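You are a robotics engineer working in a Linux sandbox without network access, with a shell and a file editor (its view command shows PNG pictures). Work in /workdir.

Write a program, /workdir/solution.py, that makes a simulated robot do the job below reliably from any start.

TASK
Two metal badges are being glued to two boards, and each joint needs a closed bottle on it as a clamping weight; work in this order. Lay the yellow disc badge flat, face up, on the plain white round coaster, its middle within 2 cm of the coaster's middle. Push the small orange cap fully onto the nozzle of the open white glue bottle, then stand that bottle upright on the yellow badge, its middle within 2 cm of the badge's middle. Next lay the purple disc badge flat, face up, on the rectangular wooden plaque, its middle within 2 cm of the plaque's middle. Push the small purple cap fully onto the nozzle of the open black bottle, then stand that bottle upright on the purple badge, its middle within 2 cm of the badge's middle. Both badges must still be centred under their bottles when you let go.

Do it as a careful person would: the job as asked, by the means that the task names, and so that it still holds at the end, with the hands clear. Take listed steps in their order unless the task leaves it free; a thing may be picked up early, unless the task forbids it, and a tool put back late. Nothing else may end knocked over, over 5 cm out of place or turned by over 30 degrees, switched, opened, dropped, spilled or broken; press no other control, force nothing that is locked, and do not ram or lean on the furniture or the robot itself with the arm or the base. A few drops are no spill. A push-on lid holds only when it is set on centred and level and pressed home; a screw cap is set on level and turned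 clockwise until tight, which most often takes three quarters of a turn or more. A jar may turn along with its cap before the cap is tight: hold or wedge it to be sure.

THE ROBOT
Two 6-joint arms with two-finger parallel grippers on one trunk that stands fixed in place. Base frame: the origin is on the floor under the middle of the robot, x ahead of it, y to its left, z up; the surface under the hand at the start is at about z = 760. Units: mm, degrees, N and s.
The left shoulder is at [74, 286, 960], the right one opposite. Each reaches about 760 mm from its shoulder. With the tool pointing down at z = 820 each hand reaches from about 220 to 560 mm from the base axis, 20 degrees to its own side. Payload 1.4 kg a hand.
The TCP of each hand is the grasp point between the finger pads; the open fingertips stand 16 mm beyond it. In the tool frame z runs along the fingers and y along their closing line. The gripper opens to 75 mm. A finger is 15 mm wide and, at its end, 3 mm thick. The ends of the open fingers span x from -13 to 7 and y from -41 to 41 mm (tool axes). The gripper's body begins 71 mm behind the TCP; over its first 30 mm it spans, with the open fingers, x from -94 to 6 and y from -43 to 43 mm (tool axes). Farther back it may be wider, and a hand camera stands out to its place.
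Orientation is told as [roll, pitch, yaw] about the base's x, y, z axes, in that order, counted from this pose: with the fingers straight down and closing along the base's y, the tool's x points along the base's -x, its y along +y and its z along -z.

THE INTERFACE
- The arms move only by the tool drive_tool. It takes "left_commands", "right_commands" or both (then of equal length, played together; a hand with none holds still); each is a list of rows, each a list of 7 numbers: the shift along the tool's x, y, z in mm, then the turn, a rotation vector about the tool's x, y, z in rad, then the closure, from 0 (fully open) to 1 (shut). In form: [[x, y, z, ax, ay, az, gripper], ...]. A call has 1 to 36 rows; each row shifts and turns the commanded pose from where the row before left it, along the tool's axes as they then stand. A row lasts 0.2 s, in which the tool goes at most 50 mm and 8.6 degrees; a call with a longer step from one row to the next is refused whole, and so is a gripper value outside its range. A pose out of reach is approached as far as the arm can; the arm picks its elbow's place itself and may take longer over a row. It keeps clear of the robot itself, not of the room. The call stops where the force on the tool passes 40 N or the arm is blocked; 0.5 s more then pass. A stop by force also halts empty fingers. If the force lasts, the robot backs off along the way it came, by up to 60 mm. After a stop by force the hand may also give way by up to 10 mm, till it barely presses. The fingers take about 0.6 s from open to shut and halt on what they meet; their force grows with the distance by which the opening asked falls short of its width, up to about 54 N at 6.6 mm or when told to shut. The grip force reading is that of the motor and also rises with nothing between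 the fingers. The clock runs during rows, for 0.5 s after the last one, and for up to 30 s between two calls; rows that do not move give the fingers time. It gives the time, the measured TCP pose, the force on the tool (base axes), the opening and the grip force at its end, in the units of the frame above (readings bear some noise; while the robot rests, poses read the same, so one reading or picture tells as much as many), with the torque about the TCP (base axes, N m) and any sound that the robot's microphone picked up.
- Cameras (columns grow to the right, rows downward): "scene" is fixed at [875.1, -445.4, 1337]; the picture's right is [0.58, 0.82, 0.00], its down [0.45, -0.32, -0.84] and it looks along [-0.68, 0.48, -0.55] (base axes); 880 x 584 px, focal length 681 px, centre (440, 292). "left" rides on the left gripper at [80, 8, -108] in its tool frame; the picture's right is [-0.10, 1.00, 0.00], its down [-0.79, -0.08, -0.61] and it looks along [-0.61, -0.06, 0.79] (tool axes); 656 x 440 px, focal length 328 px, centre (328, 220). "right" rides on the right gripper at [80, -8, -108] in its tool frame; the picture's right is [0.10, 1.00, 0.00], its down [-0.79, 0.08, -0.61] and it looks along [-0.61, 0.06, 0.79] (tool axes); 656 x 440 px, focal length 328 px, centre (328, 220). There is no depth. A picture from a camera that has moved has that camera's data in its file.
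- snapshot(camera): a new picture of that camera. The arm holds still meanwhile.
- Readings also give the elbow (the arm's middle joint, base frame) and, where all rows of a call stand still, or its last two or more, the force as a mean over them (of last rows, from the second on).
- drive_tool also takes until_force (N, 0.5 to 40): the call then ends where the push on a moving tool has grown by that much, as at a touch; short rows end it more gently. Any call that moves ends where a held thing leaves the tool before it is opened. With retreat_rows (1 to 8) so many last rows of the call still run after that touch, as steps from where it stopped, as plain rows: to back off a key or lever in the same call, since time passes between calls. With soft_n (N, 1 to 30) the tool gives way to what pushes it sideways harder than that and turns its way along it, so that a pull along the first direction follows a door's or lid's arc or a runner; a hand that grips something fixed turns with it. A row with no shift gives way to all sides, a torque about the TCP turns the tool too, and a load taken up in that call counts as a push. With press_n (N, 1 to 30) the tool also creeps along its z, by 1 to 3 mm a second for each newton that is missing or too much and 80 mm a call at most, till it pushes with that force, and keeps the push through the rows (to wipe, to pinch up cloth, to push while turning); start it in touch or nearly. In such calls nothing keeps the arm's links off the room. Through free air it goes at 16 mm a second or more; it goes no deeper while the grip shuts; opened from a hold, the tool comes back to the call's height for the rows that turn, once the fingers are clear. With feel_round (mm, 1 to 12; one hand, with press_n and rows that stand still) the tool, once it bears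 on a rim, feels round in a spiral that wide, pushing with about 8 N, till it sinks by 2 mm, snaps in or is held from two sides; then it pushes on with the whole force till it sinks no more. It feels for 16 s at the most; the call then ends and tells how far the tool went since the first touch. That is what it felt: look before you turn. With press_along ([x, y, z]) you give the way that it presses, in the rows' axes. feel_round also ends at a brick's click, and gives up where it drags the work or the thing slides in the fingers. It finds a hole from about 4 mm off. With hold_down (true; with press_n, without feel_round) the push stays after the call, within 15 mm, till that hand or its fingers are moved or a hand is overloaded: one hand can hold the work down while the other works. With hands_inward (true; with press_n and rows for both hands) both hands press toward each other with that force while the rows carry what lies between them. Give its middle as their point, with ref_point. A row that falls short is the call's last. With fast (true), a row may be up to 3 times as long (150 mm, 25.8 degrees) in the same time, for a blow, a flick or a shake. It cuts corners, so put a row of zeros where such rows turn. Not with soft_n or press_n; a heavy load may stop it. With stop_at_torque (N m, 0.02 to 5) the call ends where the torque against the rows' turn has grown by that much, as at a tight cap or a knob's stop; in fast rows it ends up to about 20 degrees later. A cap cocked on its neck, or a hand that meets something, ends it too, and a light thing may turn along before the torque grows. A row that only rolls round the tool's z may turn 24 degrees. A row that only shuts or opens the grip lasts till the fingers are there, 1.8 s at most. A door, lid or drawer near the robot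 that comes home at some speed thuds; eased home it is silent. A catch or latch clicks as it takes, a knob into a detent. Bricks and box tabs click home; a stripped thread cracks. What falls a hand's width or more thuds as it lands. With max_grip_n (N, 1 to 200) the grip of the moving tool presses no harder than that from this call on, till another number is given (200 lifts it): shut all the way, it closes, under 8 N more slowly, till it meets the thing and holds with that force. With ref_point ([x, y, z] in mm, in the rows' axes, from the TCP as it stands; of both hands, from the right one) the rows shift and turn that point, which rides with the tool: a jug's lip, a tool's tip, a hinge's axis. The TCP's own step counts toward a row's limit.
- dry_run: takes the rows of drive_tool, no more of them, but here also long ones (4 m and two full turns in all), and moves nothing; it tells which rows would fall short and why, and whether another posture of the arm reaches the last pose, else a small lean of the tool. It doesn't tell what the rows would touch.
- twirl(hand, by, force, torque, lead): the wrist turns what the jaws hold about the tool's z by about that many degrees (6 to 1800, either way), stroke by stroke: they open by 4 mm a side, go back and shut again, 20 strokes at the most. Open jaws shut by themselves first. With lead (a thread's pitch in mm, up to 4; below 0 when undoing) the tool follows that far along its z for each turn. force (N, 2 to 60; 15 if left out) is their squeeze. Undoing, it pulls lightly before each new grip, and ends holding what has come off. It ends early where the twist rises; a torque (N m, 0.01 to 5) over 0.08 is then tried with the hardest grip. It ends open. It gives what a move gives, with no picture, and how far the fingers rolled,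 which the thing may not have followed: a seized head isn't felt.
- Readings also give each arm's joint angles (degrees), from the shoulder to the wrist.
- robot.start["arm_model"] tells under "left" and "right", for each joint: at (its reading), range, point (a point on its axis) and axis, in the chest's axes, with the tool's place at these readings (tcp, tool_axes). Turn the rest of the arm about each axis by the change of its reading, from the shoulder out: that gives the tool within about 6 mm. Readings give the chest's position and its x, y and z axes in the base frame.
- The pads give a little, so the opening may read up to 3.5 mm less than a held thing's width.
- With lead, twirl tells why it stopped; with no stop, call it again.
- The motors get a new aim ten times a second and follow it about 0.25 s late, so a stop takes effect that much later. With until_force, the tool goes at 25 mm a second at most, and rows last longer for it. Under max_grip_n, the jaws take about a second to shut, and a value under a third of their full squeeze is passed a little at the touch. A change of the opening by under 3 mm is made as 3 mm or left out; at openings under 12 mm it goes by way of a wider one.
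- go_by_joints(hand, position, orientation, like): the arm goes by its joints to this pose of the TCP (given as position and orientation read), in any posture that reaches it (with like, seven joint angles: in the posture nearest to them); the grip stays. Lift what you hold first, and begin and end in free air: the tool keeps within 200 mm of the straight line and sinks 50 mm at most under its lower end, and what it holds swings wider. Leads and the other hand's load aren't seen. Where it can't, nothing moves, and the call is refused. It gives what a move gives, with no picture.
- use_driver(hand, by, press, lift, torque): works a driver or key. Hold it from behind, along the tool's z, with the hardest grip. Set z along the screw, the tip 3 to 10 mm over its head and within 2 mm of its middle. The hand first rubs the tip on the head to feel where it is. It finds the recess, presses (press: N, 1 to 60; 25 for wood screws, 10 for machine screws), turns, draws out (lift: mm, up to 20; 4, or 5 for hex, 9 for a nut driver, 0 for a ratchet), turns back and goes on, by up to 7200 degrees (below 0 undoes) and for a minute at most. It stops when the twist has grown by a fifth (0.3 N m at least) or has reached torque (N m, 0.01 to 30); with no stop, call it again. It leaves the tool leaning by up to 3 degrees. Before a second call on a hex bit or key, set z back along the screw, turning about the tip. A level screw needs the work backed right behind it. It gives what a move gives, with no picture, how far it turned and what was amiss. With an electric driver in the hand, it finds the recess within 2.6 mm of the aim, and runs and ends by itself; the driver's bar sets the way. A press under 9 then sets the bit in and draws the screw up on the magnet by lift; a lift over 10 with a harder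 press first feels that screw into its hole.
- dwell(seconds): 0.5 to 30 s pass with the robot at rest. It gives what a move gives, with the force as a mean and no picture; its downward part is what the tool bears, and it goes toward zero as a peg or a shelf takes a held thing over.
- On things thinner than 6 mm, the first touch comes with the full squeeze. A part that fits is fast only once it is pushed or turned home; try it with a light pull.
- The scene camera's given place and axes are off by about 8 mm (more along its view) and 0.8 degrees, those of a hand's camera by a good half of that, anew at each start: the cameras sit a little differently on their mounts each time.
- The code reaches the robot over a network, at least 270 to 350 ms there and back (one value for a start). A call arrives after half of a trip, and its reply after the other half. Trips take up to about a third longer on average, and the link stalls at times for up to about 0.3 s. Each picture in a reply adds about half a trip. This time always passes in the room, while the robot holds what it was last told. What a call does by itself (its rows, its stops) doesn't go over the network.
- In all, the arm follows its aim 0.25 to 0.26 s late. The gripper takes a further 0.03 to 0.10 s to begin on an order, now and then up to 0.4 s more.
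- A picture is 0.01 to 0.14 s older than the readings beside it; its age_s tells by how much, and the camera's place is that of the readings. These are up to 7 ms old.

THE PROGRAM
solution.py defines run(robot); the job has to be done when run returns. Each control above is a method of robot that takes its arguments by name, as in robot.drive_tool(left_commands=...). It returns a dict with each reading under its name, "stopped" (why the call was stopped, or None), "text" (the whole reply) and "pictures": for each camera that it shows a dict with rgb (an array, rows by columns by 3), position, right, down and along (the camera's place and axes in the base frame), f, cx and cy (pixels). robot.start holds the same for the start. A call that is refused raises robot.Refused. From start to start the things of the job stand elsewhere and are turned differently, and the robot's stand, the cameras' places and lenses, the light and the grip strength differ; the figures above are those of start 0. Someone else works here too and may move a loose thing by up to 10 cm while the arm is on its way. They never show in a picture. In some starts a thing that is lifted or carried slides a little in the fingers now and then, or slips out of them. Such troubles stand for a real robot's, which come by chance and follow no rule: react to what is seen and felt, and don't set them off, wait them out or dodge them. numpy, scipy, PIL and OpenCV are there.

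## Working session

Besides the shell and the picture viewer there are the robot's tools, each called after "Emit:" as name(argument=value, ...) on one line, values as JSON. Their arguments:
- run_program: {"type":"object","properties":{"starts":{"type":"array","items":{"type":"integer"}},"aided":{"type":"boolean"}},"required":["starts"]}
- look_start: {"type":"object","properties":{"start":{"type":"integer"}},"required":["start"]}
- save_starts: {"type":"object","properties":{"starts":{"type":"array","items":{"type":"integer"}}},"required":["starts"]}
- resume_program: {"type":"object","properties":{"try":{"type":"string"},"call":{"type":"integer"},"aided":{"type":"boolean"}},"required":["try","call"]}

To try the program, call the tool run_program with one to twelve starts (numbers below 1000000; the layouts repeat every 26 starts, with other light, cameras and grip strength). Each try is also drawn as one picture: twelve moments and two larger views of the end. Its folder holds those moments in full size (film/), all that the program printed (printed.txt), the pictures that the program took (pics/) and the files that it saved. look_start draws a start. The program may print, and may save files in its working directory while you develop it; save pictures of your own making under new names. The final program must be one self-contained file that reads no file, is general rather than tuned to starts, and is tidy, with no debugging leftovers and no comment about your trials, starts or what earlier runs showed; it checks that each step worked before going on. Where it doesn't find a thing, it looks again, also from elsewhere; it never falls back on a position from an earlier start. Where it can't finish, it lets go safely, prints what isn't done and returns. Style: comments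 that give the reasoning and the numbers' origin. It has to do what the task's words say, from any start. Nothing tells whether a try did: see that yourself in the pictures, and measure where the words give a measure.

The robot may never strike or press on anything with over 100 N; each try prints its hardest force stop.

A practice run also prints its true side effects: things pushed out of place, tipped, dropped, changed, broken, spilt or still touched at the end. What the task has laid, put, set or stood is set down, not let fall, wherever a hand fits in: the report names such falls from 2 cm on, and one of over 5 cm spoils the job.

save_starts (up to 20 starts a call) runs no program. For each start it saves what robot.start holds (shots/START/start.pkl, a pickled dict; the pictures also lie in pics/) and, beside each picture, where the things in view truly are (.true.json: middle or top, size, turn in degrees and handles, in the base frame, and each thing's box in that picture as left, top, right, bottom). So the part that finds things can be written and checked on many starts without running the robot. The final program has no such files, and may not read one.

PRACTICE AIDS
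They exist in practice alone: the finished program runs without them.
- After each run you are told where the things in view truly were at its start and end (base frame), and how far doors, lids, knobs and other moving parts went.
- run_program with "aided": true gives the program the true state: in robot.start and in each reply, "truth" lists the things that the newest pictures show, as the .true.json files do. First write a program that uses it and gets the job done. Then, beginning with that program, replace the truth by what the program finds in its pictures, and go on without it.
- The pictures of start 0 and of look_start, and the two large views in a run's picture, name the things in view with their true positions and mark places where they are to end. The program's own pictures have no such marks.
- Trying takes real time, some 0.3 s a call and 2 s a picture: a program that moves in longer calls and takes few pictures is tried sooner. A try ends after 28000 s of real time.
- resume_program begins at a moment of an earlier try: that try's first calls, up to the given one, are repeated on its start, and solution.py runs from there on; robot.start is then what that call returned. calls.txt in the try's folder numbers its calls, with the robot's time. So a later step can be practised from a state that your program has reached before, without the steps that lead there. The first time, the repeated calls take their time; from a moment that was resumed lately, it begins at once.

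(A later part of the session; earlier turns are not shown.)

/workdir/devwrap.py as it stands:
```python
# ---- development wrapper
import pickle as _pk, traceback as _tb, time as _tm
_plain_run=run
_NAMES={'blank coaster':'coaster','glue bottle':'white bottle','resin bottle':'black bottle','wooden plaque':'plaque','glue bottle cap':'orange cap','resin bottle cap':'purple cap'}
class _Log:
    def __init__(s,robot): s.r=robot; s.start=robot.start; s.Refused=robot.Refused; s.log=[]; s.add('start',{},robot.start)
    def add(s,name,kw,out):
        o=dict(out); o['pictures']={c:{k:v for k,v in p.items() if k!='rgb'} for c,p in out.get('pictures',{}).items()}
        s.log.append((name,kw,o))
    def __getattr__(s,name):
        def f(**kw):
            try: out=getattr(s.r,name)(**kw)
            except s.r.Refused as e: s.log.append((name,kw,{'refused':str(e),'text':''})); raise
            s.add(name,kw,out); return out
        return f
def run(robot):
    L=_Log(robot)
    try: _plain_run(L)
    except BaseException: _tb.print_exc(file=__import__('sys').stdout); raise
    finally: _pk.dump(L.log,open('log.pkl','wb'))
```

```bash
cd /workdir && ls && wc -l src/*.py && cat build.py ed.py
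```

```text
build.py
cal0.py
cal1.py
cal2.py
cal3.py
cal4.py
cams.pkl
colors.py
colors2.py
dev.py
devwrap.py
dump.py
e1.py
e2.py
e3.py
e4.py
ed.py
exp_base.py
fing.pkl
fing.py
held1.pkl
kin.py
lags.npy
mont.py
pics
replay.py
runs
shapecal.py
shots
show.py
solution.py
src
src_v1
src_v2
start0
t_close.py
t_dq.py
t_events.py
t_fric.py
t_held.py
t_held_collect.py
t_heldview.py
t_lag.py
t_lag2.py
t_lag3.py
t_lying.py
t_outlook.py
t_ov.py
t_prof.py
t_reach.py
t_rings.py
t_slide.py
t_stiff.py
t_survey.py
vis0.py
  267 src/a_geometry.py
  218 src/b_vision.py
  214 src/c_world.py
  243 src/d_arm.py
  245 src/e_rig.py
  462 src/f_job.py
 1649 total
from dev import *
s=source()
if 'final' not in sys.argv: s+='\n\n'+open('devwrap.py').read()
open('solution.py','w').write(s); print(len(s.splitlines()),'lines')
def sub(f,old,new,cnt=1):
    f='/workdir/src/'+{'a':'a_geometry','b':'b_vision','c':'c_world','d':'d_arm','e':'e_rig','f':'f_job'}[f]+'.py'
    s=open(f).read(); assert old in s,(f,old); open(f,'w').write(s.replace(old,new,cnt))
def between(f,start,end,new):
    f='/workdir/src/'+{'a':'a_geometry','b':'b_vision','c':'c_world','d':'d_arm','e':'e_rig','f':'f_job'}[f]+'.py'
    s=open(f).read(); i=s.index(start); j=s.index(end,i) if end else len(s); open(f,'w').write(s[:i]+new+s[j:])
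```

```bash
cd /workdir && cat src/a_geometry.py src/b_vision.py
```

```text
"""Glue two badges to two boards and weigh each down with a closed bottle.

The arm readings are off by millimetres and degrees, far more than a 16 mm cap
on a nozzle allows.  So every picture is matched against the outlines of the
things of the job, and one filter keeps the places of these things together
with the present error of each arm.  All moves are planned in that corrected
frame.  Units are mm, N and radians, except where a name says degrees.
"""
from collections import namedtuple
from itertools import islice, product
from types import SimpleNamespace

import cv2
import numpy as np
from scipy.spatial.transform import Rotation

HANDS = ("left", "right")
UP = np.array([0.0, 0.0, 1.0])
TABLE_Z = 760.0          # given; the filter takes up what it is off by
FULL_OPENING = 75.0      # given
LYING = np.pi / 2        # how far a thing on its side is tipped


# ------------------------------------------------------------------ geometry

def turn(vector):
    """The rotation matrix of a rotation vector."""
    angle = np.linalg.norm(vector)
    if angle < 1e-12:
        return np.eye(3)
    x, y, z = np.asarray(vector) / angle
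    k = np.array([[0, -z, y], [z, 0, -x], [-y, x, 0]])
    return np.eye(3) + np.sin(angle) * k + (1 - np.cos(angle)) * k @ k


def turn_of(matrix):
    return Rotation.from_matrix(matrix).as_rotvec()


def nearest_rotation(columns):
    return Rotation.from_matrix(np.array(columns, float).T).as_matrix()


def length(vector):
    return float(np.linalg.norm(vector))


def ramp(value, zero, one):
    return np.clip((value - zero) / (one - zero), 0, 1)


class Pose:
    """A place and its axes; `a * b` is b, given in a, as seen from outside."""

    def __init__(self, p=(0, 0, 0), axes=np.eye(3)):
        self.p, self.axes = np.array(p, float), np.array(axes, float)

    def __mul__(self, other):
        return Pose(self.p + self.axes @ other.p, self.axes @ other.axes)

    def inverse(self):
        return Pose(-self.axes.T @ self.p, self.axes.T)

    def carry(self, points):
        return np.asarray(points) @ self.axes.T + self.p

    def moved(self, shift, spin=(0, 0, 0)):
        """Shifted, and turned about its own origin, along the outer axes."""
        return Pose(self.p + shift, turn(spin) @ self.axes)

    def towards(self, other, part):
        return self.moved(part * (other.p - self.p), part * turn_of(other.axes @ self.axes.T))


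FINGERS_DOWN = np.diag([-1.0, 1.0, -1.0])     # the tool's axes at roll = pitch = yaw = 0


def level(heading):
    return np.array([np.cos(heading), np.sin(heading), 0.0])


def tool_axes(heading, lean):
    """Fingers closing level, leaning forward by `lean` along `heading`."""
    return turn(heading * UP) @ turn([0, -lean, 0]) @ FINGERS_DOWN


def lathe(*rings):
    """The corners of a convex body of revolution, from its (radius, height) rings."""
    angle = np.linspace(0, 2 * np.pi, 48, endpoint=False)
    return np.vstack([np.c_[r * np.cos(angle), r * np.sin(angle), np.full(48, z)] for r, z in rings])


def block(xs, ys, zs):
    return np.array([[x, y, z] for x in xs for y in ys for z in zs], float)


def surface_points(parts):
    """Points spread over convex parts: along the lines between any two of their corners."""
    steps = np.linspace(0, 1, 5)[:, None, None]
    points = []
    for part in parts:
        part = part[::4] if len(part) > 40 else part
        first, second = np.triu_indices(len(part), 1)
        points.append((part[first] * (1 - steps) + part[second] * steps).reshape(-1, 3))
    return 2 * np.unique(np.round(np.vstack(points) / 2), axis=0)


# ------------------------------------------------- the things and the gripper

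# Shapes as convex parts, measured from pictures, standing on z = 0.  Of the flat
# things only the top face has a clear edge; a badge's overhangs its 38 mm body.
# A bottle is a body with a shoulder, a collar and a tapering nozzle.
COLLAR_Z, NOZZLE_Z = 122.0, 144.0
CAP = lathe((7.7, 0.3), (7.7, 27))
BOTTLE = [lathe((24.1, 0), (24.1, 99.5), (10.9, 114.3)), lathe((10.9, 114.3), (10.9, COLLAR_Z))]
NOZZLE = lathe((5.5, COLLAR_Z), (5.5, 129.5), (1.9, NOZZLE_Z))
SHAPES = {
    "badge": [lathe((21.5, 4.2), (8, 5.8))],
    "coaster": [lathe((45.2, 4))],
    "plaque": [block((-64.4, 64.4), (-44.6, 44.6), (12.7,))],
    "cap": [CAP],
    "bottle": BOTTLE + [NOZZLE],
}
# (radius, height) of the rims that show as edges inside the outline, from close by
RIMS = {"badge": (), "cap": ((7.7, 27),), "bottle": ((24.1, 100), (10.9, 114.5), (10.9, COLLAR_Z))}
# (radius, height) of the body that can be gripped or bumped into
SIZES = {"badge": (19.0, 6.0), "coaster": (45.0, 4.0), "plaque": (79.0, 14.0),
         "cap": (8.0, 27.0), "bottle": (24.0, 149.0)}
# name: kind, colour class
THINGS = {
    "white bottle": ("bottle", "pale"), "black bottle": ("bottle", "dark"),
    "orange cap": ("cap", "orange"), "purple cap": ("cap", "purple"),
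    "yellow badge": ("badge", "yellow"), "purple badge": ("badge", "purple"),
    "coaster": ("coaster", "white"), "plaque": ("plaque", "beige"),
}

# A finger's outline as its camera sees it: (x, distance outward from the pad,
# z) in tool axes, down the outer edge to the tip and back up the far edge.
FINGER_OUTLINE = np.array([
    [6.5, 19.7, -41], [6.5, 13.0, -25], [6.5, 7.0, -10.5], [6.5, 4.9, 3], [6.5, 2.7, 15],
    [6.5, 0, 15], [-4.5, 0, 15], [-11.9, 0, 7], [-18.5, 0, -1], [-32.8, 0, -23]])
FINGERTIP = np.array([6.5, 0, 15.5])     # the corner that is lowest when the tool leans forward


def gripper_parts(opening):
    """The gripper as convex parts in tool axes: two per finger, then its body."""
    tip = block((-5, 7), (0, 3), (16,))
    knee = block((-26, 7), (0, 7), (-10,))
    root = block((-60, 7), (0, 27), (-57, -71))
    parts = [(np.vstack(part) + [0, opening / 2, 0]) * [1, side, 1]
             for side in (-1, 1) for part in ((tip, knee), (knee, root))]
    return parts + [block((-94, 7), (-62, 62), (-101, -71))]


# What follows behind the gripper, with some room to spare: the camera on its stalk and the wrist.
CAMERA_AND_WRIST = [block((62, 104), (-28, 28), (-132, -88)), block((0, 70), (-15, 15), (-140, -105)),
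                    block((-88, 0), (-45, 45), (-285, -101))]


class Thing:
    def __init__(self, name, slot):
        self.name, self.slot = name, slot       # slot: where the filter keeps x, y and heading
        self.kind, self.colour = THINGS[name]
        self.radius, self.height = SIZES[self.kind]
        self.known = False                      # has a place in the filter
        self.last_seen = None                   # where to begin the search when it is lost
        self.taken_from = None                  # where a hand has last taken it
        self.ruled_out = []                     # places where a close look did not find it
        self.touched = False                    # a hand has been at it, so it may have fallen over
        self.tumbled = False                    # of a cap: it has fallen, so either end may be up
        self.tip = 0.0                          # LYING if it is on its side
        self.floor = TABLE_Z                    # the height of what it rests on
        self.holder = None                      # the arm that holds it
        self.gripped = self.in_hand = None      # then: its pose in tool axes, after the last slide and as last seen
        self.slide = 0.0                        # and how far it has slid in this grip
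        self.cap = None                         # of a bottle: the cap that is on it
        self.bottle = None                      # of a cap: the bottle it is on

    def parts(self):
        return BOTTLE + [CAP + COLLAR_Z * UP] if self.cap else SHAPES[self.kind]

    def outline(self, view, pose):
        points, normals = view.outline([pose.carry(part) for part in self.parts()])
        # A bottle's foot is left out: the label's edge just above it is easily taken for it.
        keep = pose.inverse().carry(points)[:, 2] > (12 if self.kind == "bottle" else -1)
        return points[keep], normals[keep]

    def close_outline(self, view, pose):
        """The outline together with the near side of each rim."""
        lines = [self.outline(view, pose)]
        for radius, height in RIMS[self.kind]:
            points, normals = view.outline([pose.carry(lathe((radius, height)))])
            outward, sight = points - pose.carry(height * UP), view.pose.p - points
            near = (outward * sight).sum(1) > 0.1 * radius * np.linalg.norm(sight, axis=1)
            lines.append((points[near], normals[near]))
        return tuple(np.vstack(arrays) for arrays in zip(*lines))

    def loose(self):
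        return self.holder is None and self.bottle is None

    def top(self):
        return self.floor + (2 * self.radius if self.tip else self.height)

    def resting(self, x, y, heading, tip, floor):
        """Its pose on a floor with its middle over (x, y) and its top tipped towards the heading."""
        axes = turn(heading * UP) @ turn([0, tip, 0])
        rise = self.radius * abs(np.sin(tip)) + self.height / 2 * abs(np.cos(tip))
        return Pose([x, y, floor + rise] - axes[:, 2] * self.height / 2, axes)

    def middle(self, pose):
        return pose.carry(UP * self.height / 2)


# ---------------------------------------------------------------- kinematics

class Linkage:
    """One arm's six moving joints, from the model that the robot hands over."""

    def __init__(self, start, hand):
        model = start["arm_model"][hand]
        self.used = [i for i, (low, high) in enumerate(model["range"]) if high > low]
        chest = Pose(start["chest position"], nearest_rotation(start["chest axes"]))
        self.rest = np.radians(model["at"])[self.used]
        self.limits = np.radians(model["range"])[self.used]
        self.points = chest.carry(model["point"])[self.used]
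        self.axes = np.array(model["axis"])[self.used] @ chest.axes.T
        self.tool = chest * Pose(model["tcp"], nearest_rotation(model["tool_axes"]))

    def forward(self, angles):
        """The tool's pose, and each joint's point and axis."""
        frame, points, axes = Pose(), [], []
        for point, axis, change in zip(self.points, self.axes, angles - self.rest):
            points.append(frame.carry(point))
            axes.append(frame.axes @ axis)
            spin = turn(axis * change)
            frame = frame * Pose(point - spin @ point, spin)
        return frame * self.tool, np.array(points), np.array(axes)

    def slope(self, angles):
        """How the TCP shifts and turns per radian of each joint."""
        tool, points, axes = self.forward(angles)
        return np.vstack([np.cross(axes, tool.p - points).T, axes.T])

    def solve(self, goal, angles=None):
        """Joint angles for a tool pose (damped least squares), or None."""
        angles = self.rest if angles is None else angles
        lever = 200.0      # weighs a radian like the shift it makes over the hand's length
        for _ in range(30):
            tool, points, axes = self.forward(angles)
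            miss = np.r_[goal.p - tool.p, lever * turn_of(goal.axes @ tool.axes.T)]
            if length(miss) < 0.05:
                return angles
            slope = np.vstack([np.cross(axes, tool.p - points).T, lever * axes.T])
            step = np.linalg.solve(slope.T @ slope + min(100, 10 * length(miss)) * np.eye(6), slope.T @ miss)
            angles = np.clip(angles + step * min(1, 0.35 / np.abs(step).max()), *self.limits.T)
        return None

    def slack(self, angles):
        """How far the tightest joint is from its limit; the elbow's limit is the stretched arm."""
        return float(np.minimum(angles - self.limits[:, 0], self.limits[:, 1] - angles).min())

    def heading_to(self, point):
        return float(np.arctan2(*(point - self.points[0])[1::-1]))


class Setback(Exception):
    """A step did not work; the job is taken up again from what the cameras then show."""
# ------------------------------------------------------------------ pictures

# From red, green and blue to brightness, red over green and green over blue.
TONES = np.float32([[0, 1, 0], [1, -1, 1], [0, 0, -1]])


def sample(image, pixels):
    """The image's values at pixel positions of any array shape."""
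    grid = pixels.reshape(-1, 2).astype(np.float32)
    count = len(grid)
    grid = np.pad(grid, ((0, -count % 1024), (0, 0))).reshape(-1, 1024, 2)   # remap takes short rows only
    values = cv2.remap(image, grid, None, cv2.INTER_LINEAR, borderMode=cv2.BORDER_REPLICATE)
    return values.reshape(-1, *image.shape[2:])[:count].reshape(*pixels.shape[:-1], *image.shape[2:])


def within(polygon, pixels):
    sides = np.roll(polygon, -1, 0) - polygon
    outward = np.c_[sides[:, 1], -sides[:, 0]]
    return (pixels @ outward.T < (polygon * outward).sum(1)).all(1)


class View:
    """One picture, with the pose that its camera is believed to have had."""

    def __init__(self, picture, pose):
        self.pose, self.focal = pose, picture["f"]
        self.centre = np.array([picture["cx"], picture["cy"]]) - 0.5
        self.smooth = cv2.GaussianBlur(picture["rgb"].astype(np.float32), (0, 0), 0.7)
        self.size = np.array(self.smooth.shape[1::-1])
        self.classes = {}

    def sort_colours(self):
        """Grade each pixel from 0 to 1 for each colour class.

        The wood of the table serves as the white balance.  Each ramp lies about
        midway between the measured tones of a thing and of what it could be
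        mistaken for."""
        image = self.tones = np.log(self.smooth + 6) @ TONES      # exposure and colour cast only add constants here
        tones = image[::4, ::4].reshape(-1, 3)
        wood = np.array([0, 0.32, 0.58])
        for spread in (0.25, 0.15):
            near = np.hypot(2 * (tones[:, 1] - wood[1]), tones[:, 2] - wood[2]) < spread
            wood = np.median(tones[near] if near.any() else tones, axis=0)
        light, red, yellow = np.moveaxis(image - np.float32(wood), 2, 0)
        grey = -red - yellow          # 0 for wood, 0.4 for plaque and labels, 0.75 for white
        plain = ramp(yellow, -0.8, -0.65) * ramp(red, -0.5, -0.36) * ramp(red, 0.02, -0.04)
        pale = plain * ramp(grey, 0.13, 0.28) * ramp(light, -0.95, -0.65)
        self.classes = {
            "yellow": (ramp(yellow - 2 * red, 0.25, 0.5) * ramp(red, 0.12, 0.03) * ramp(red, -0.36, -0.26)
                       * ramp(light, -0.8, -0.5)),
            "orange": ramp(red, 0.18, 0.32) * ramp(yellow, -0.35, -0.15),
            "purple": ramp(yellow, -0.55, -0.75) * ramp(red, -0.24, -0.12) * ramp(red, 0.4, 0.28),
            "white": plain * ramp(grey, 0.45, 0.6) * ramp(light, -0.5, -0.2),
            "beige": pale * ramp(grey, 0.68, 0.56),
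            "pale": pale,
            "dark": ramp(light, -0.35, -0.7) * ramp(red, 0.25, 0.12),
        }
        self.classes["label"] = np.maximum(pale, self.classes["dark"])
        self.classes["wood"] = ramp(np.hypot(1.5 * red, yellow), 0.42, 0.28) * ramp(light, -1.0, -0.7)

    def project(self, points):
        """Pixels and depths of points."""
        local = (points - self.pose.p) @ self.pose.axes
        depth = local[..., 2]
        return self.focal * local[..., :2] / np.maximum(depth, 5)[..., None] + self.centre, depth

    def gradient(self, points, normals):
        """How many pixels each point's image moves along its normal per mm of shift."""
        local = (points - self.pose.p) @ self.pose.axes
        along = -(normals * local[:, :2]).sum(1) / local[:, 2]
        return (self.focal / local[:, 2:] * np.c_[normals, along]) @ self.pose.axes.T

    def cover(self, parts, margin):
        """The depth from which these convex parts hide what lies behind, per pixel."""
        cover = np.full(self.size[::-1], np.inf, np.float32)
        for part in sorted(parts, key=lambda part: -self.project(part)[1].min()):
            pixels, depth = self.project(part)
            if depth.max() > 5:
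                hull = cv2.convexHull(np.clip(pixels, -2e4, 2e4).astype(np.int32))
                cv2.fillConvexPoly(cover, hull, float(depth.min()))
                cv2.polylines(cover, [hull], True, float(depth.min()), 2 * margin + 1)
        return cover

    def visible(self, points, cover):
        pixels, depth = self.project(points)
        inside = ((pixels > 3) & (pixels < self.size - 4)).all(-1) & (depth > 15)
        column, row = np.moveaxis(np.clip(pixels, 0, self.size - 1).astype(int), -1, 0)
        return pixels, inside & (depth < cover[row, column])

    def outline(self, parts):
        """Points 2.5 px apart on the outline of convex parts, and its outward normals."""
        hulls = []
        for part in parts:
            pixels, depth = self.project(part)
            if depth.min() < 15:
                return np.zeros((0, 3)), np.zeros((0, 2))
            corners = cv2.convexHull(pixels.astype(np.float32), returnPoints=False)[:, 0]
            hulls.append((part[corners], pixels[corners]))
        points, normals = [], []
        for corners, pixels in hulls:
            sides = np.roll(pixels, -1, 0) - pixels
            lengths = np.linalg.norm(sides, axis=1) + 1e-9
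            starts = np.r_[0, np.cumsum(lengths)]
            way = np.arange(0, starts[-1], max(2.5, starts[-1] / 300))
            side = np.searchsorted(starts, way, side="right") - 1
            part = ((way - starts[side]) / lengths[side])[:, None]
            point = corners[side] * (1 - part) + np.roll(corners, -1, 0)[side] * part
            normal = np.c_[sides[side, 1], -sides[side, 0]] / lengths[side, None]
            outer = np.ones(len(way), bool)
            for _, other in hulls:
                if other is not pixels:
                    outer &= ~within(other, self.project(point)[0] + normal)
            points.append(point[outer])
            normals.append(normal[outer])
        return np.vstack(points), np.vstack(normals)

    def edges(self, pixels, normals, reach, dark_inside=False):
        """The offset along each normal of the best edge within reach, and its strength."""
        steps = np.arange(-reach - 1.5, reach + 1.6, 0.5)
        line = pixels[:, None] + normals[:, None] * steps[:, None]
        if dark_inside:
            profile = sample(self.smooth, line).mean(2)
            jump = (profile[:, 4:] - profile[:, :-4]) / 60
        else:
            beside = normals[:, None, ::-1] * [-1, 1]
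            profile = sum(sample(self.smooth, line + k * beside) for k in (-1, 0, 1)) / 3
            # Contrast is taken relative to the line's mean; the 60 keeps dark channels' noise down.
            profile = profile / (profile.mean(1, keepdims=True) + 60) @ TONES * [1.3, 1.6, 1.4]
            jump = np.linalg.norm(profile[:, 4:] - profile[:, :-4], axis=2)
        steps = steps[2:-2]
        best = np.clip((jump * np.exp(-0.5 * (steps / reach) ** 2)).argmax(1), 1, len(steps) - 2)
        before, peak, after = (jump[np.arange(len(best)), best + k] for k in (-1, 0, 1))
        fraction = np.clip(0.5 * (before - after) / np.minimum(before - 2 * peak + after, -1e-6), -1, 1)
        return steps[best] + 0.5 * fraction, peak


EDGE_NOISE = 1.0     # px; edges are found to 0.3 px, but neighbours err alike


def fit_outline(view, outline, guess, spread, cover, reach, dark_inside=False):
    """Move a body from its guessed pose until `outline(view, pose)` lies on edges of the picture.

    `spread` is how far it may shift (3 values) and turn (3).  The result tells
    which share of the outline is in sight and which share of that has an edge."""
    change = np.zeros(6)
    for reach in (reach, reach, 0.7 * reach, max(0.5 * reach, 2.0), 2.0, 2.0):
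        pose = guess.moved(change[:3], change[3:])
        points, normals = outline(view, pose)
        pixels, seen = view.visible(points, cover)
        if seen.sum() < 8:
            return None
        points, normals, pixels = points[seen], normals[seen], pixels[seen]
        offsets, strength = view.edges(pixels, normals, reach, dark_inside)
        gradient = view.gradient(points, normals)
        slope = np.c_[gradient, np.cross(points - pose.p, gradient)]
        step = np.zeros(6)
        for _ in range(4):
            misses = offsets - slope @ step
            weights = ramp(strength, 0.03, 0.25) / (1 + (4 * misses / reach) ** 2) / EDGE_NOISE ** 2
            stiffness = slope.T @ (slope * weights[:, None]) + np.diag(spread ** -2.0)
            step = np.linalg.solve(stiffness, slope.T @ (weights * offsets) - change / spread ** 2)
        change += step
    misses = offsets - slope @ step
    return SimpleNamespace(
        pose=guess.moved(change[:3], change[3:]), change=change, stiffness=stiffness, seen=seen.mean(),
        support=np.mean((np.abs(misses) < 1.0) & (strength > 0.08)), count=int(seen.sum()),
        points=pose.inverse().carry(points), normals=normals, weights=weights,
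        targets=pixels + normals * offsets[:, None])


def probes(thing, pose, camera):
    """Points that should show the thing's colours, and points around it that should not.

    Gives (colour class, points, whether inside).  Those of a cylinder lie in the
    plane through its axis that faces the camera."""
    around = np.linspace(0, 2 * np.pi, 12, endpoint=False)
    circle = np.c_[np.cos(around), np.sin(around), 0 * around]
    if thing.kind == "plaque":
        frame = np.vstack([block((-1, -0.4, 0.4, 1), (-1, 1), (0,)), block((-1, 1), (-0.4, 0.4), (0,))])
        groups = [(thing.colour, np.vstack([frame * [55, 35, 0], frame[::2] * [30, 20, 0]]) + 14 * UP, True),
                  (thing.colour, frame * [78, 58, 0] + 7 * UP, False)]
    elif thing.kind in ("badge", "coaster"):
        radius = SHAPES[thing.kind][0][0, 0]
        groups = [(thing.colour, np.vstack([0.8 * circle, 0.45 * circle[::2]]) * radius + 4 * UP, True),
                  (thing.colour, circle * (1.1 * radius + 6) + 3 * UP, False)]
    else:
        sight = pose.inverse().carry(camera) * [1, 1, 0]
        side = np.cross(UP, sight / max(length(sight), 1e-6))

        def sheet(offsets, heights):
            return np.array([side * offset + UP * height for offset in offsets for height in heights])

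        if thing.kind == "cap":
            groups = [(thing.colour, sheet((-4.5, 0, 4.5), (3, 10, 17, 24)), True),
                      (thing.colour, np.vstack([sheet((-13, 13), (3, 10, 17, 24)), sheet((0,), (-22, 48))]), False)]
        else:
            # Both bottles wear a pale label; their own colour shows at shoulder and collar.
            groups = [("label", sheet((-17, 0, 17), (8, 30, 50, 70)), True),
                      ("pale", sheet((-18, 18), (28, 42, 56)), True),
                      (thing.colour, np.vstack([sheet((-16, 0, 16), (92, 100)), sheet((0,), (110, 118))]), True),
                      ("label", np.vstack([sheet((-31, 31), (8, 30, 50, 70, 92)), sheet((-22, 22), (140,))]), False)]
    return [(colour, pose.carry(points), inside) for colour, points, inside in groups]


def colour_scores(view, groups, shifts, cover):
    """How well the probes match when shifted by each of `shifts`: up to 1, and 0 if out of sight."""
    inner, outer = np.ones(len(shifts)), np.zeros(len(shifts))
    for colour, points, inside in groups:
        pixels, seen = view.visible(shifts[:, None] + points, cover)
        # Hidden probes count for nothing; at least half of a group has to speak.
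        mean = (sample(view.classes[colour], pixels) * seen).sum(1) / np.maximum(seen.sum(1), len(points) / 2)
        if inside:
            inner = np.minimum(inner, mean)
        else:
            outer = mean
    return inner * (1 - 0.8 * outer)
```

```bash
cd /workdir && cat src/c_world.py src/d_arm.py
```

```text
# ---------------------------------------------------- what is known to be where

# The part of the table that either hand can get at: x from, x to, y from, y to.
WORK_AREA = (170.0, 720.0, -560.0, 600.0)


# Offsets of the joints explain an arm's error up to a rest of this size (mm, rad),
# which is another one once the joints have turned by about POSTURE_SCALE.
POSTURE_REST = np.array([2.5] * 3 + [0.009] * 3)
POSTURE_SCALE = np.radians(50)


class World:
    """A Kalman filter over the cameras' pose errors and each thing's x, y and heading.

    A camera's error is a shift and a turn; for a hand, six joint offsets follow,
    from which its error in another posture is foreseen."""

    def __init__(self):
        self.slots = {"left": 0, "right": 12, "scene": 24}
        self.things = {name: Thing(name, 30 + 3 * i) for i, name in enumerate(THINGS)}
        self.state = np.zeros(30 + 3 * len(THINGS))
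        # The scene camera is said to be off by 8 mm and 0.8 degrees.
        self.variance = np.diag(np.r_[np.zeros(24), [7.0] * 3, [0.01] * 3, [100.0, 100.0, 1.0] * len(THINGS)] ** 2)

    def add_arm(self, hand, slope):
        """A hand is said to be off by "some millimetres and mostly 2 to 6 degrees"."""
        span = slice(self.slots[hand], self.slots[hand] + 12)
        causes = np.vstack([np.eye(6), np.linalg.inv(slope)]) * ([6.0] * 3 + [0.045] * 3)
        self.variance[span, span] = causes @ causes.T
        self.doubt(span.start, POSTURE_REST)

    def foresee(self, hand, before, after, travel, arrived=False):
        """A hand's error after its joints have turned by `travel`, given the arm's two slopes."""
        slot, keep = self.slots[hand], np.exp(-travel / POSTURE_SCALE)
        step = np.eye(len(self.state))
        step[slot:slot + 6, slot:slot + 12] = np.c_[keep * np.eye(6), after - keep * before]
        state = step @ self.state
        if arrived:
            self.state, self.variance = state, step @ self.variance @ step.T
            self.doubt(slot, POSTURE_REST * np.sqrt(1 - keep ** 2))
        return state[slot:slot + 6]

    def error(self, camera):
        return self.state[self.slots[camera]:][:6]

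    def offsets(self, hand):
        return self.state[self.slots[hand] + 6:][:6]

    def corrected(self, camera, read):
        return read.moved(self.error(camera)[:3], self.error(camera)[3:])

    def doubt(self, slot, spread):
        index = np.arange(slot, slot + len(spread))
        self.variance[index, index] += np.square(spread)

    def spread(self, slot, count):
        return np.sqrt(np.diag(self.variance)[slot:slot + count])

    def place(self, thing):
        return self.state[thing.slot:thing.slot + 2].copy()

    def heading(self, thing):
        return self.state[thing.slot + 2]

    def pose(self, thing):
        return thing.resting(*self.state[thing.slot:thing.slot + 3], thing.tip, thing.floor)

    def standing(self):
        return [thing for thing in self.things.values() if thing.known and thing.loose()]

    def obstacles(self):
        """What a hand must keep clear of; a bottle that is lost from sight may still be where it was."""
        return [thing for thing in self.things.values()
                if thing.loose() and (thing.known or thing.kind == "bottle" and thing.last_seen is not None)]

    def put(self, thing, place, heading=0.0, tip=0.0, spread=40.0):
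        """Give a thing a new place, of which the filter is to know nothing else."""
        span = slice(thing.slot, thing.slot + 3)
        self.state[span] = *place, heading
        self.variance[span, :] = self.variance[:, span] = 0
        self.doubt(thing.slot, [spread, spread, 0.5])
        thing.known, thing.tip = True, tip
        thing.floor = self.floor_at(place, thing)

    def lose(self, thing, place):
        thing.known, thing.last_seen = False, np.array(place)
        self.state[thing.slot:thing.slot + 2] = place

    def distance(self, thing, points):
        """The level distance of points from a thing's footprint; below 0 inside."""
        x, y, heading = self.state[thing.slot:thing.slot + 3]
        local = (np.asarray(points)[..., :2] - [x, y]) @ turn(heading * UP)[:2, :2]
        if thing.kind == "plaque" or thing.tip:
            beyond = np.abs(local) - ([thing.height / 2, thing.radius] if thing.tip else [65, 45])
            return np.linalg.norm(np.maximum(beyond, 0), axis=-1) + np.minimum(beyond.max(-1), 0)
        return np.linalg.norm(local, axis=-1) - thing.radius

    def floor_at(self, place, thing):
        """The height at which a thing would rest there: boards carry all, badges carry bottles."""
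        carriers = {"coaster": (), "plaque": (), "badge": ("coaster", "plaque")}.get(
            thing.kind, ("coaster", "plaque", "badge"))
        return max([TABLE_Z] + [other.top() for other in self.standing()
                                if other.kind in carriers and self.distance(other, place) < 0])

    def absorb(self, camera, view, read, mount, matches):
        """Update the filter from matched outlines, dropping from `matches` those that it doesn't believe."""
        slot, moved = self.slots[camera], []

        def solve(variance):
            prior, state = np.linalg.inv(variance), self.state.copy()
            for _ in range(4):
                carrier = read.moved(state[slot:slot + 3], state[slot + 3:slot + 6])
                view.pose = carrier * mount
                stiffness, pull = prior.copy(), prior @ (self.state - state)
                cost = (self.state - state) @ pull
                for thing, match in matches.items():
                    x, y, heading = state[thing.slot:thing.slot + 3]
                    points = thing.resting(x, y, heading, thing.tip, thing.floor).carry(match.points)
                    misses = ((match.targets - view.project(points)[0]) * match.normals).sum(1)
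                    gradient = view.gradient(points, match.normals)
                    slope = np.zeros((len(points), len(state)))
                    slope[:, slot:slot + 6] = -np.c_[gradient, np.cross(points - carrier.p, gradient)]
                    slope[:, thing.slot:thing.slot + 2] = gradient[:, :2]
                    if thing.kind == "plaque" or thing.tip:
                        slope[:, thing.slot + 2] = np.cross(points - [x, y, 0], gradient)[:, 2]
                    stiffness += slope.T @ (slope * match.weights[:, None])
                    pull += slope.T @ (match.weights * misses)
                    cost += match.weights @ misses ** 2
                state += np.linalg.solve(stiffness, pull)
            return cost, state, stiffness

        def freed(thing):
            variance = self.variance.copy()
            variance[thing.slot + np.arange(3), thing.slot + np.arange(3)] += np.square([60, 60, 0.5])
            return variance

        for thing in matches:
            self.doubt(thing.slot, [0.4, 0.4, 0.003])      # what the shapes are off by; keeps the filter humble
        cost, state, stiffness = solve(self.variance)
        # A thing has been moved if letting it go explains the picture far better (5 sigma).
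        # But an outline that is seen only in part has more likely caught on a false edge.
        while cost > 25 and len(moved) < len(matches):
            costs = {thing: solve(freed(thing))[0] for thing in matches if thing not in moved}
            thing = min(costs, key=costs.get)
            if cost - costs[thing] < 25:
                break
            if matches[thing].seen * matches[thing].support > 0.65:
                moved.append(thing)
                self.variance = freed(thing)
            else:
                del matches[thing]
            cost, state, stiffness = solve(self.variance)
        variance = np.linalg.inv(stiffness)
        self.state, self.variance = state, (variance + variance.T) / 2
        view.pose = self.corrected(camera, read) * mount

    def find(self, camera, view, thing, cover, middle, radius, tip, at_hand):
        """Search the table round `middle` by colour, then prove the best places by their outline.

        A thing that is `at_hand` is taken to be turned and raised as it was."""
        step = max(3.0, min(thing.radius / 3, 8.0))
        offsets = np.arange(-radius, radius + step, step)
        grid = np.stack(np.meshgrid(offsets, offsets), -1).reshape(-1, 2)
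        grid = grid[np.hypot(*grid.T) <= radius + step] + middle
        grid = grid[((grid > WORK_AREA[::2]) & (grid < WORK_AREA[1::2])).all(1)]
        headings, floor = [self.heading(thing)], thing.floor
        if not at_hand:
            floor = TABLE_Z
            for place in thing.ruled_out:
                grid = grid[np.hypot(*(grid - place).T) > 12]
            if thing.kind == "plaque" or tip:
                headings = np.arange(0, 2 * np.pi if tip and thing.kind == "bottle" else np.pi, np.pi / 12)
        groups = [probes(thing, thing.resting(*middle, heading, tip, floor), view.pose.p) for heading in headings]
        # A few probes sort out most places cheaply.
        colour, points, _ = groups[0][0]
        shifts = np.c_[grid - middle, np.zeros(len(grid))]
        keep = colour_scores(view, [(colour, points[::4], True)], shifts, cover) > 0.1 if len(grid) else []
        if not np.any(keep):
            return None
        grid, shifts = grid[keep], shifts[keep]
        scores = np.array([colour_scores(view, group, shifts, cover) for group in groups])
        camera_spread = self.spread(self.slots[camera], 6)
        best = None
        for _ in range(3):
            turned, spot = np.unravel_index(scores.argmax(), scores.shape)
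            if scores[turned, spot] < (0.3 if best is None else 0.9 * best.colour):
                break
            # The middle of the plateau round the peak is steadier than the peak.
            near = np.hypot(*(grid - grid[spot]).T) < 1.5 * thing.radius
            place = grid[near & (scores[turned] > 0.9 * scores[turned, spot])].mean(0)
            scores[:, near] = 0
            match = self.prove(view, thing, cover, place, headings[turned], tip, camera_spread, 1.2 * step)
            if match and (best is None or match.merit > best.merit):
                best = match
        return best

    def prove(self, view, thing, cover, place, heading, tip, camera_spread, miss):
        """Fit the thing's outline at a place that is good to `miss` mm; None if it isn't there."""
        guess = thing.resting(*place, heading, tip, self.floor_at(place, thing))
        away = length(guess.p - view.pose.p)
        tilt = camera_spread[3:5].max() + 0.005
        spread = np.array([15, 15, 1 + camera_spread[2] + away * tilt, tilt, tilt, 0.2])
        match = fit_outline(view, thing.outline, guess, spread, cover, np.clip(miss * view.focal / away, 3, 12))
        if match is None:
            return None
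        match.colour = colour_scores(view, probes(thing, match.pose, view.pose.p), np.zeros((1, 3)), cover)[0]
        match.merit = match.colour * match.support * np.sqrt(match.seen)
        match.tip, match.heading = tip, heading + match.change[5]
        match.place = (thing.middle(match.pose) if tip else match.pose.p)[:2]
        plausible = (np.abs(match.change / spread) < 3.5).all()
        return match if plausible and match.seen > 0.4 and match.support > 0.6 and match.colour > 0.35 else None


# ------------------------------------------------------------------ the arms

# Each joint is a spring with dry friction.  Both were measured, from the shoulder out: how
# far a joint trails its command at the end of a slow move, and its stiffness in N mm per rad.
# The second joint bears the arm, so its friction grows with the hand's distance from the shoulder.
FRICTION = np.radians([0.22, 0.0, 0.35, 0.22, 0.25, 0.25])
FRICTION_PER_MM = np.radians([0, 0.0017, 0, 0, 0, 0])
STIFFNESS = np.array([80e3, 80e3, 80e3, 10e3, 10e3, 10e3])
BOTTLE_WEIGHT = 1.5                         # N, from how far it bends the wrist; the rest weigh nothing to speak of
BRISK, STEADY, SLOW = 45.0, 24.0, 5.0       # mm a row; 50 are allowed
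HELD_UP = 7.5                               # in free air a descent ends within 5 mm of its aim
TURN_ARM = 320.0                            # a radian counts as this many mm: a brisk row turns under 8.6 degrees


def stated_pose(picture):
    return Pose(picture["position"], nearest_rotation([picture["right"], picture["down"], picture["along"]]))


def way_between(start, end):
    return max(length(end.p - start.p), TURN_ARM * length(turn_of(end.axes @ start.axes.T)))


class Arm:
    """One arm: moves in the corrected frame, grips, and knows where its camera sits."""

    def __init__(self, robot, world, hand):
        self.robot, self.world, self.hand = robot, world, hand
        self.linkage = Linkage(robot.start, hand)
        self.angles = self.linkage.rest
        self.slope = self.linkage.slope(self.angles)
        world.add_arm(hand, self.slope)
        self.note(robot.start)
        self.command = self.read            # where the rows have left the commanded pose
        self.sag = np.zeros(6)              # the joints' mean lag, learnt slowly on the way
        self.aim_off = np.zeros(3)          # makes up for what the last descents have missed by
        self.closure = 1 - min(self.opening / FULL_OPENING, 1)
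        self.held = None
        self.stated_mount = self.mount = self.read.inverse() * stated_pose(robot.start["pictures"][hand])
        self.mount_found = False

    def note(self, reply):
        def reading(name):
            return reply[f"{self.hand}_{name}"]

        axes = Rotation.from_euler("xyz", reading("orientation"), degrees=True).as_matrix() @ FINGERS_DOWN
        self.arrive(Pose(reading("position"), axes), np.radians(reading("joint angles"))[self.linkage.used])
        self.opening = reading("gripper_width")
        self.force = np.array(reply.get(f"{self.hand}_mean force", reading("wrist_force")))
        self.heard = str(reply.get("heard") or "")

    def arrive(self, read, rough_angles):
        angles = self.linkage.solve(read, rough_angles)     # finer than the angles' own readings
        angles = rough_angles if angles is None else angles
        slope = self.linkage.slope(angles)
        self.world.foresee(self.hand, self.slope, slope, length(angles - self.angles), arrived=True)
        self.read, self.angles, self.slope = read, angles, slope

    @property
    def tool(self):
        return self.world.corrected(self.hand, self.read)

    def parts(self):
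        """The whole arm and what it holds, as convex parts."""
        tool, ball = self.tool, 42 * block((-1, 1), (-1, 1), (-1, 1))
        _, joints, _ = self.linkage.forward(self.angles)
        links = [np.vstack([joints[i] + ball, joints[i + 1] + ball]) for i in range(3)]
        return links + [tool.carry(part) for part in self.hand_parts()]

    def hand_parts(self):
        return gripper_parts(self.opening) + CAMERA_AND_WRIST + self.load_parts()

    def load_parts(self):
        return [self.held.in_hand.carry(part) for part in self.held.parts()] if self.held else []

    def find_mount(self, picture):
        """Find where the camera really sits, from the outline of the open fingers."""
        view = View(picture, self.stated_mount)
        steps = np.linspace(0.1, 0.9, 5)[:, None, None]
        points, ways = [], []
        for side in (-1, 1):
            corners = ((FINGER_OUTLINE + [0, self.opening / 2, 0]) * [1, side, 1])[::side]
            points.append((corners[:-1] * (1 - steps) + corners[1:] * steps).reshape(-1, 3))
            ways.append(np.tile(np.diff(corners, axis=0), (len(steps), 1)))
        points = np.vstack(points)
        along = view.project(points + 0.01 * np.vstack(ways))[0] - view.project(points)[0]
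        normals = along[:, ::-1] * [-1, 1] / np.linalg.norm(along, axis=1)[:, None]
        # The mount is off by 3 to 4.5 mm on each axis (one sigma): search to 4 sigma, dark inside.
        shifts = block(np.arange(-16, 17, 2), np.arange(-16, 17, 2), np.arange(-16, 17, 4))
        pixels = view.project((shifts @ view.pose.axes.T)[:, None] + points)[0]
        grey = cv2.GaussianBlur(view.smooth.mean(2), (0, 0), 1.3)
        score = np.clip(sample(grey, pixels + 3 * normals) - sample(grey, pixels - 3 * normals), -30, 50).mean(1)
        fit = fit_outline(view, lambda _, pose: (pose.carry(points), normals),
                          Pose(view.pose.axes @ shifts[score.argmax()]), np.array([3.0] * 3 + [0.005] * 3),
                          view.cover([], 0), 5.0, dark_inside=True)
        if fit and fit.support > 0.75:
            self.mount, self.mount_found = fit.pose.inverse() * self.stated_mount, True

    def joints_for(self, goal, angles):
        """The joint readings at which the tool will truly be at `goal`, or None."""
        error = self.world.error(self.hand)
        for _ in range(2):
            angles = self.linkage.solve(goal.moved(-error[:3], -error[3:]), angles)
            if angles is None:
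                return None
            error = self.world.foresee(self.hand, self.slope, self.linkage.slope(angles), length(angles - self.angles))
        return angles

    def elbow_at(self, goal):
        """The elbow's bend at a pose, or None if that is out of comfortable reach."""
        angles = self.joints_for(goal, self.linkage.rest)
        # Near a limit there is no room left for leading the joints; a stretched arm follows poorly.
        if angles is None or self.linkage.slack(angles) < np.radians(4) or angles[2] < np.radians(22):
            return None
        return angles[2]

    def drawn_in(self, pose):
        """A pose, drawn towards the shoulder as far as it takes to reach it; None if that doesn't help."""
        poses = (pose.moved(-pull * level(self.linkage.heading_to(pose.p))) for pull in range(0, 200, 20))
        return next((pose for pose in poses if self.elbow_at(pose)), None)

    def at_ease(self, point):
        """The pose at a point that is farthest from the wrist's limits."""
        return Pose(point, tool_axes(self.linkage.heading_to(point), np.radians(25)))

    def can_follow(self, poses):
        angles = self.angles
        for pose in poses:
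            before, angles = angles, self.joints_for(pose, angles)
            # Poses some 30 mm apart need only small turns, unless the arm would have to flip over.
            if angles is None or pose is not poses[0] and np.abs(angles - before).max() > np.radians(30):
                return False
        return True

    def reach(self, goal, angles):
        angles = self.joints_for(goal, angles)
        if angles is None:
            raise Setback(f"the {self.hand} hand cannot reach where it should go")
        return angles

    def wind_up(self, angles, point, lift):
        """By how much the joints must be led to pull a point (tool axes) up with this force."""
        true_angles = angles + self.world.offsets(self.hand)
        lever = self.linkage.forward(true_angles)[0].axes @ point
        return lift * self.linkage.slope(true_angles).T @ np.r_[UP, np.cross(lever, UP)] / STIFFNESS

    def send(self, rows, **options):
        """Play rows, keeping track of the commanded pose and of what the fingers hold."""
        for first in range(0, len(rows), 36):
            batch = rows[first:first + 36]
            try:
                reply = self.robot.drive_tool(**{f"{self.hand}_commands": batch}, **options)
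            except self.robot.Refused as why:
                raise Setback(f"the {self.hand} arm refused a move: {why}") from why
            self.note(reply)
            for row in batch:
                self.command = self.command * Pose(row[:3], turn(row[3:6]))
            halted = reply["stopped"] or "commanded pose is now" in reply["text"]
            if halted:
                self.command = self.read
            # The pads give by 3.5 mm at most; fingers that have closed further have lost their hold.
            if self.held and self.opening < 2 * self.held.radius - 6:
                thing = self.unload()
                thing.tumbled = thing.kind == "cap"
                self.world.lose(thing, thing.middle(self.tool * thing.in_hand)[:2])
                raise Setback(f"the {thing.name} has slipped out of the fingers")
            if halted:
                raise Setback(f"the {self.hand} arm stopped: {reply['stopped'] or 'a move fell short'}")

    def unload(self):
        thing, self.held = self.held, None
        thing.holder, thing.ruled_out = None, []
        return thing

    def drive(self, legs):
        """Take the commanded pose through (joint angles, mm a row, rows of rest) in straight lines."""
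        rows, pose = [], self.command
        for angles, pace, rest in legs:
            start, end = pose, self.linkage.forward(angles)[0]
            count = int(way_between(start, end) / pace) + 1
            for k in range(1, count + 1):
                before, pose = pose, start.towards(end, k / count)
                step = before.inverse() * pose
                rows.append([*map(float, step.p), *map(float, turn_of(step.axes)), self.closure])
            rows += [[0.0] * 6 + [self.closure]] * rest
        self.send(rows)

    def move(self, *goals, pace=STEADY, touching=False):
        """Go through true poses, the last 10 mm slowly, leading each joint by its friction and load."""
        # The arm follows 0.25 s late; a row of rest at each corner keeps it from cutting them.
        legs = [(goal, pace, 1) for goal in goals[:-1]]
        start, end = goals[-2] if legs else self.tool, goals[-1]
        way = way_between(start, end)
        descent = start.p[2] - end.p[2] > 0.3 * way
        if descent:
            end = end.moved(self.aim_off)
        if way > 20:
            legs.append((start.towards(end, 1 - 10 / way), pace, 0))
        angles, commands = self.angles, []
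        for goal, pace, rest in legs + [(end, min(pace, SLOW), 0)]:
            before, angles = angles, self.reach(goal, angles)
            friction = FRICTION + FRICTION_PER_MM * length((goal.p - self.linkage.points[0])[:2])
            sense = np.clip((angles - before) / 0.002, -1, 1)     # 0.002 rad is under 1 mm at the tool
            command = angles + self.sag + friction * sense
            if self.held and self.held.kind == "bottle":
                command += self.wind_up(angles, self.held.in_hand.carry(50 * UP), BOTTLE_WEIGHT)
            commands.append((command, pace, rest))
        self.drive(commands)
        # Where a joint sticks is partly chance, so only a part of each miss is learnt.
        miss = self.tool.p - goals[-1].p
        if descent and not touching and miss[2] > HELD_UP:
            self.aim_off[:] = 0
            raise Setback(f"something holds the {self.hand} hand up")
        if descent and not touching and way < 100:
            self.aim_off = np.clip(self.aim_off - 0.6 * miss, -8, 8)
        elif not descent:
            self.sag += 0.15 * (angles - self.angles)

    def settle(self, goal, tolerance):
        """Until the TCP is this near its goal, come down on it anew: like descents miss alike."""
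        for _ in range(4):
            if length(goal.p - self.tool.p) < tolerance:
                return
            self.move(goal.moved(8 * UP), goal)

    def press(self, angles, point, force):
        """In this posture, bear straight down on a point (tool axes) with about this force.

        The wrist is so soft that merely commanding a lower pose would push along the
        line through the wrist.  So each joint is wound up by its share of the load."""
        self.drive([(angles + self.sag - self.wind_up(angles, point, force), SLOW, 2)])

    def relax(self):
        """Take the tension out of the joints, so that the hand stays put when the fingers move."""
        self.drive([(self.angles + self.sag, SLOW, 0)])

    def open(self, opening):
        self.closure = float(1 - opening / FULL_OPENING)
        if abs(opening - self.opening) > 2:
            self.send([[0.0] * 6 + [self.closure]])

    def shut(self, force):
        self.closure = 1.0
        self.send([[0.0] * 6 + [self.closure]] * 3, max_grip_n=force)
```

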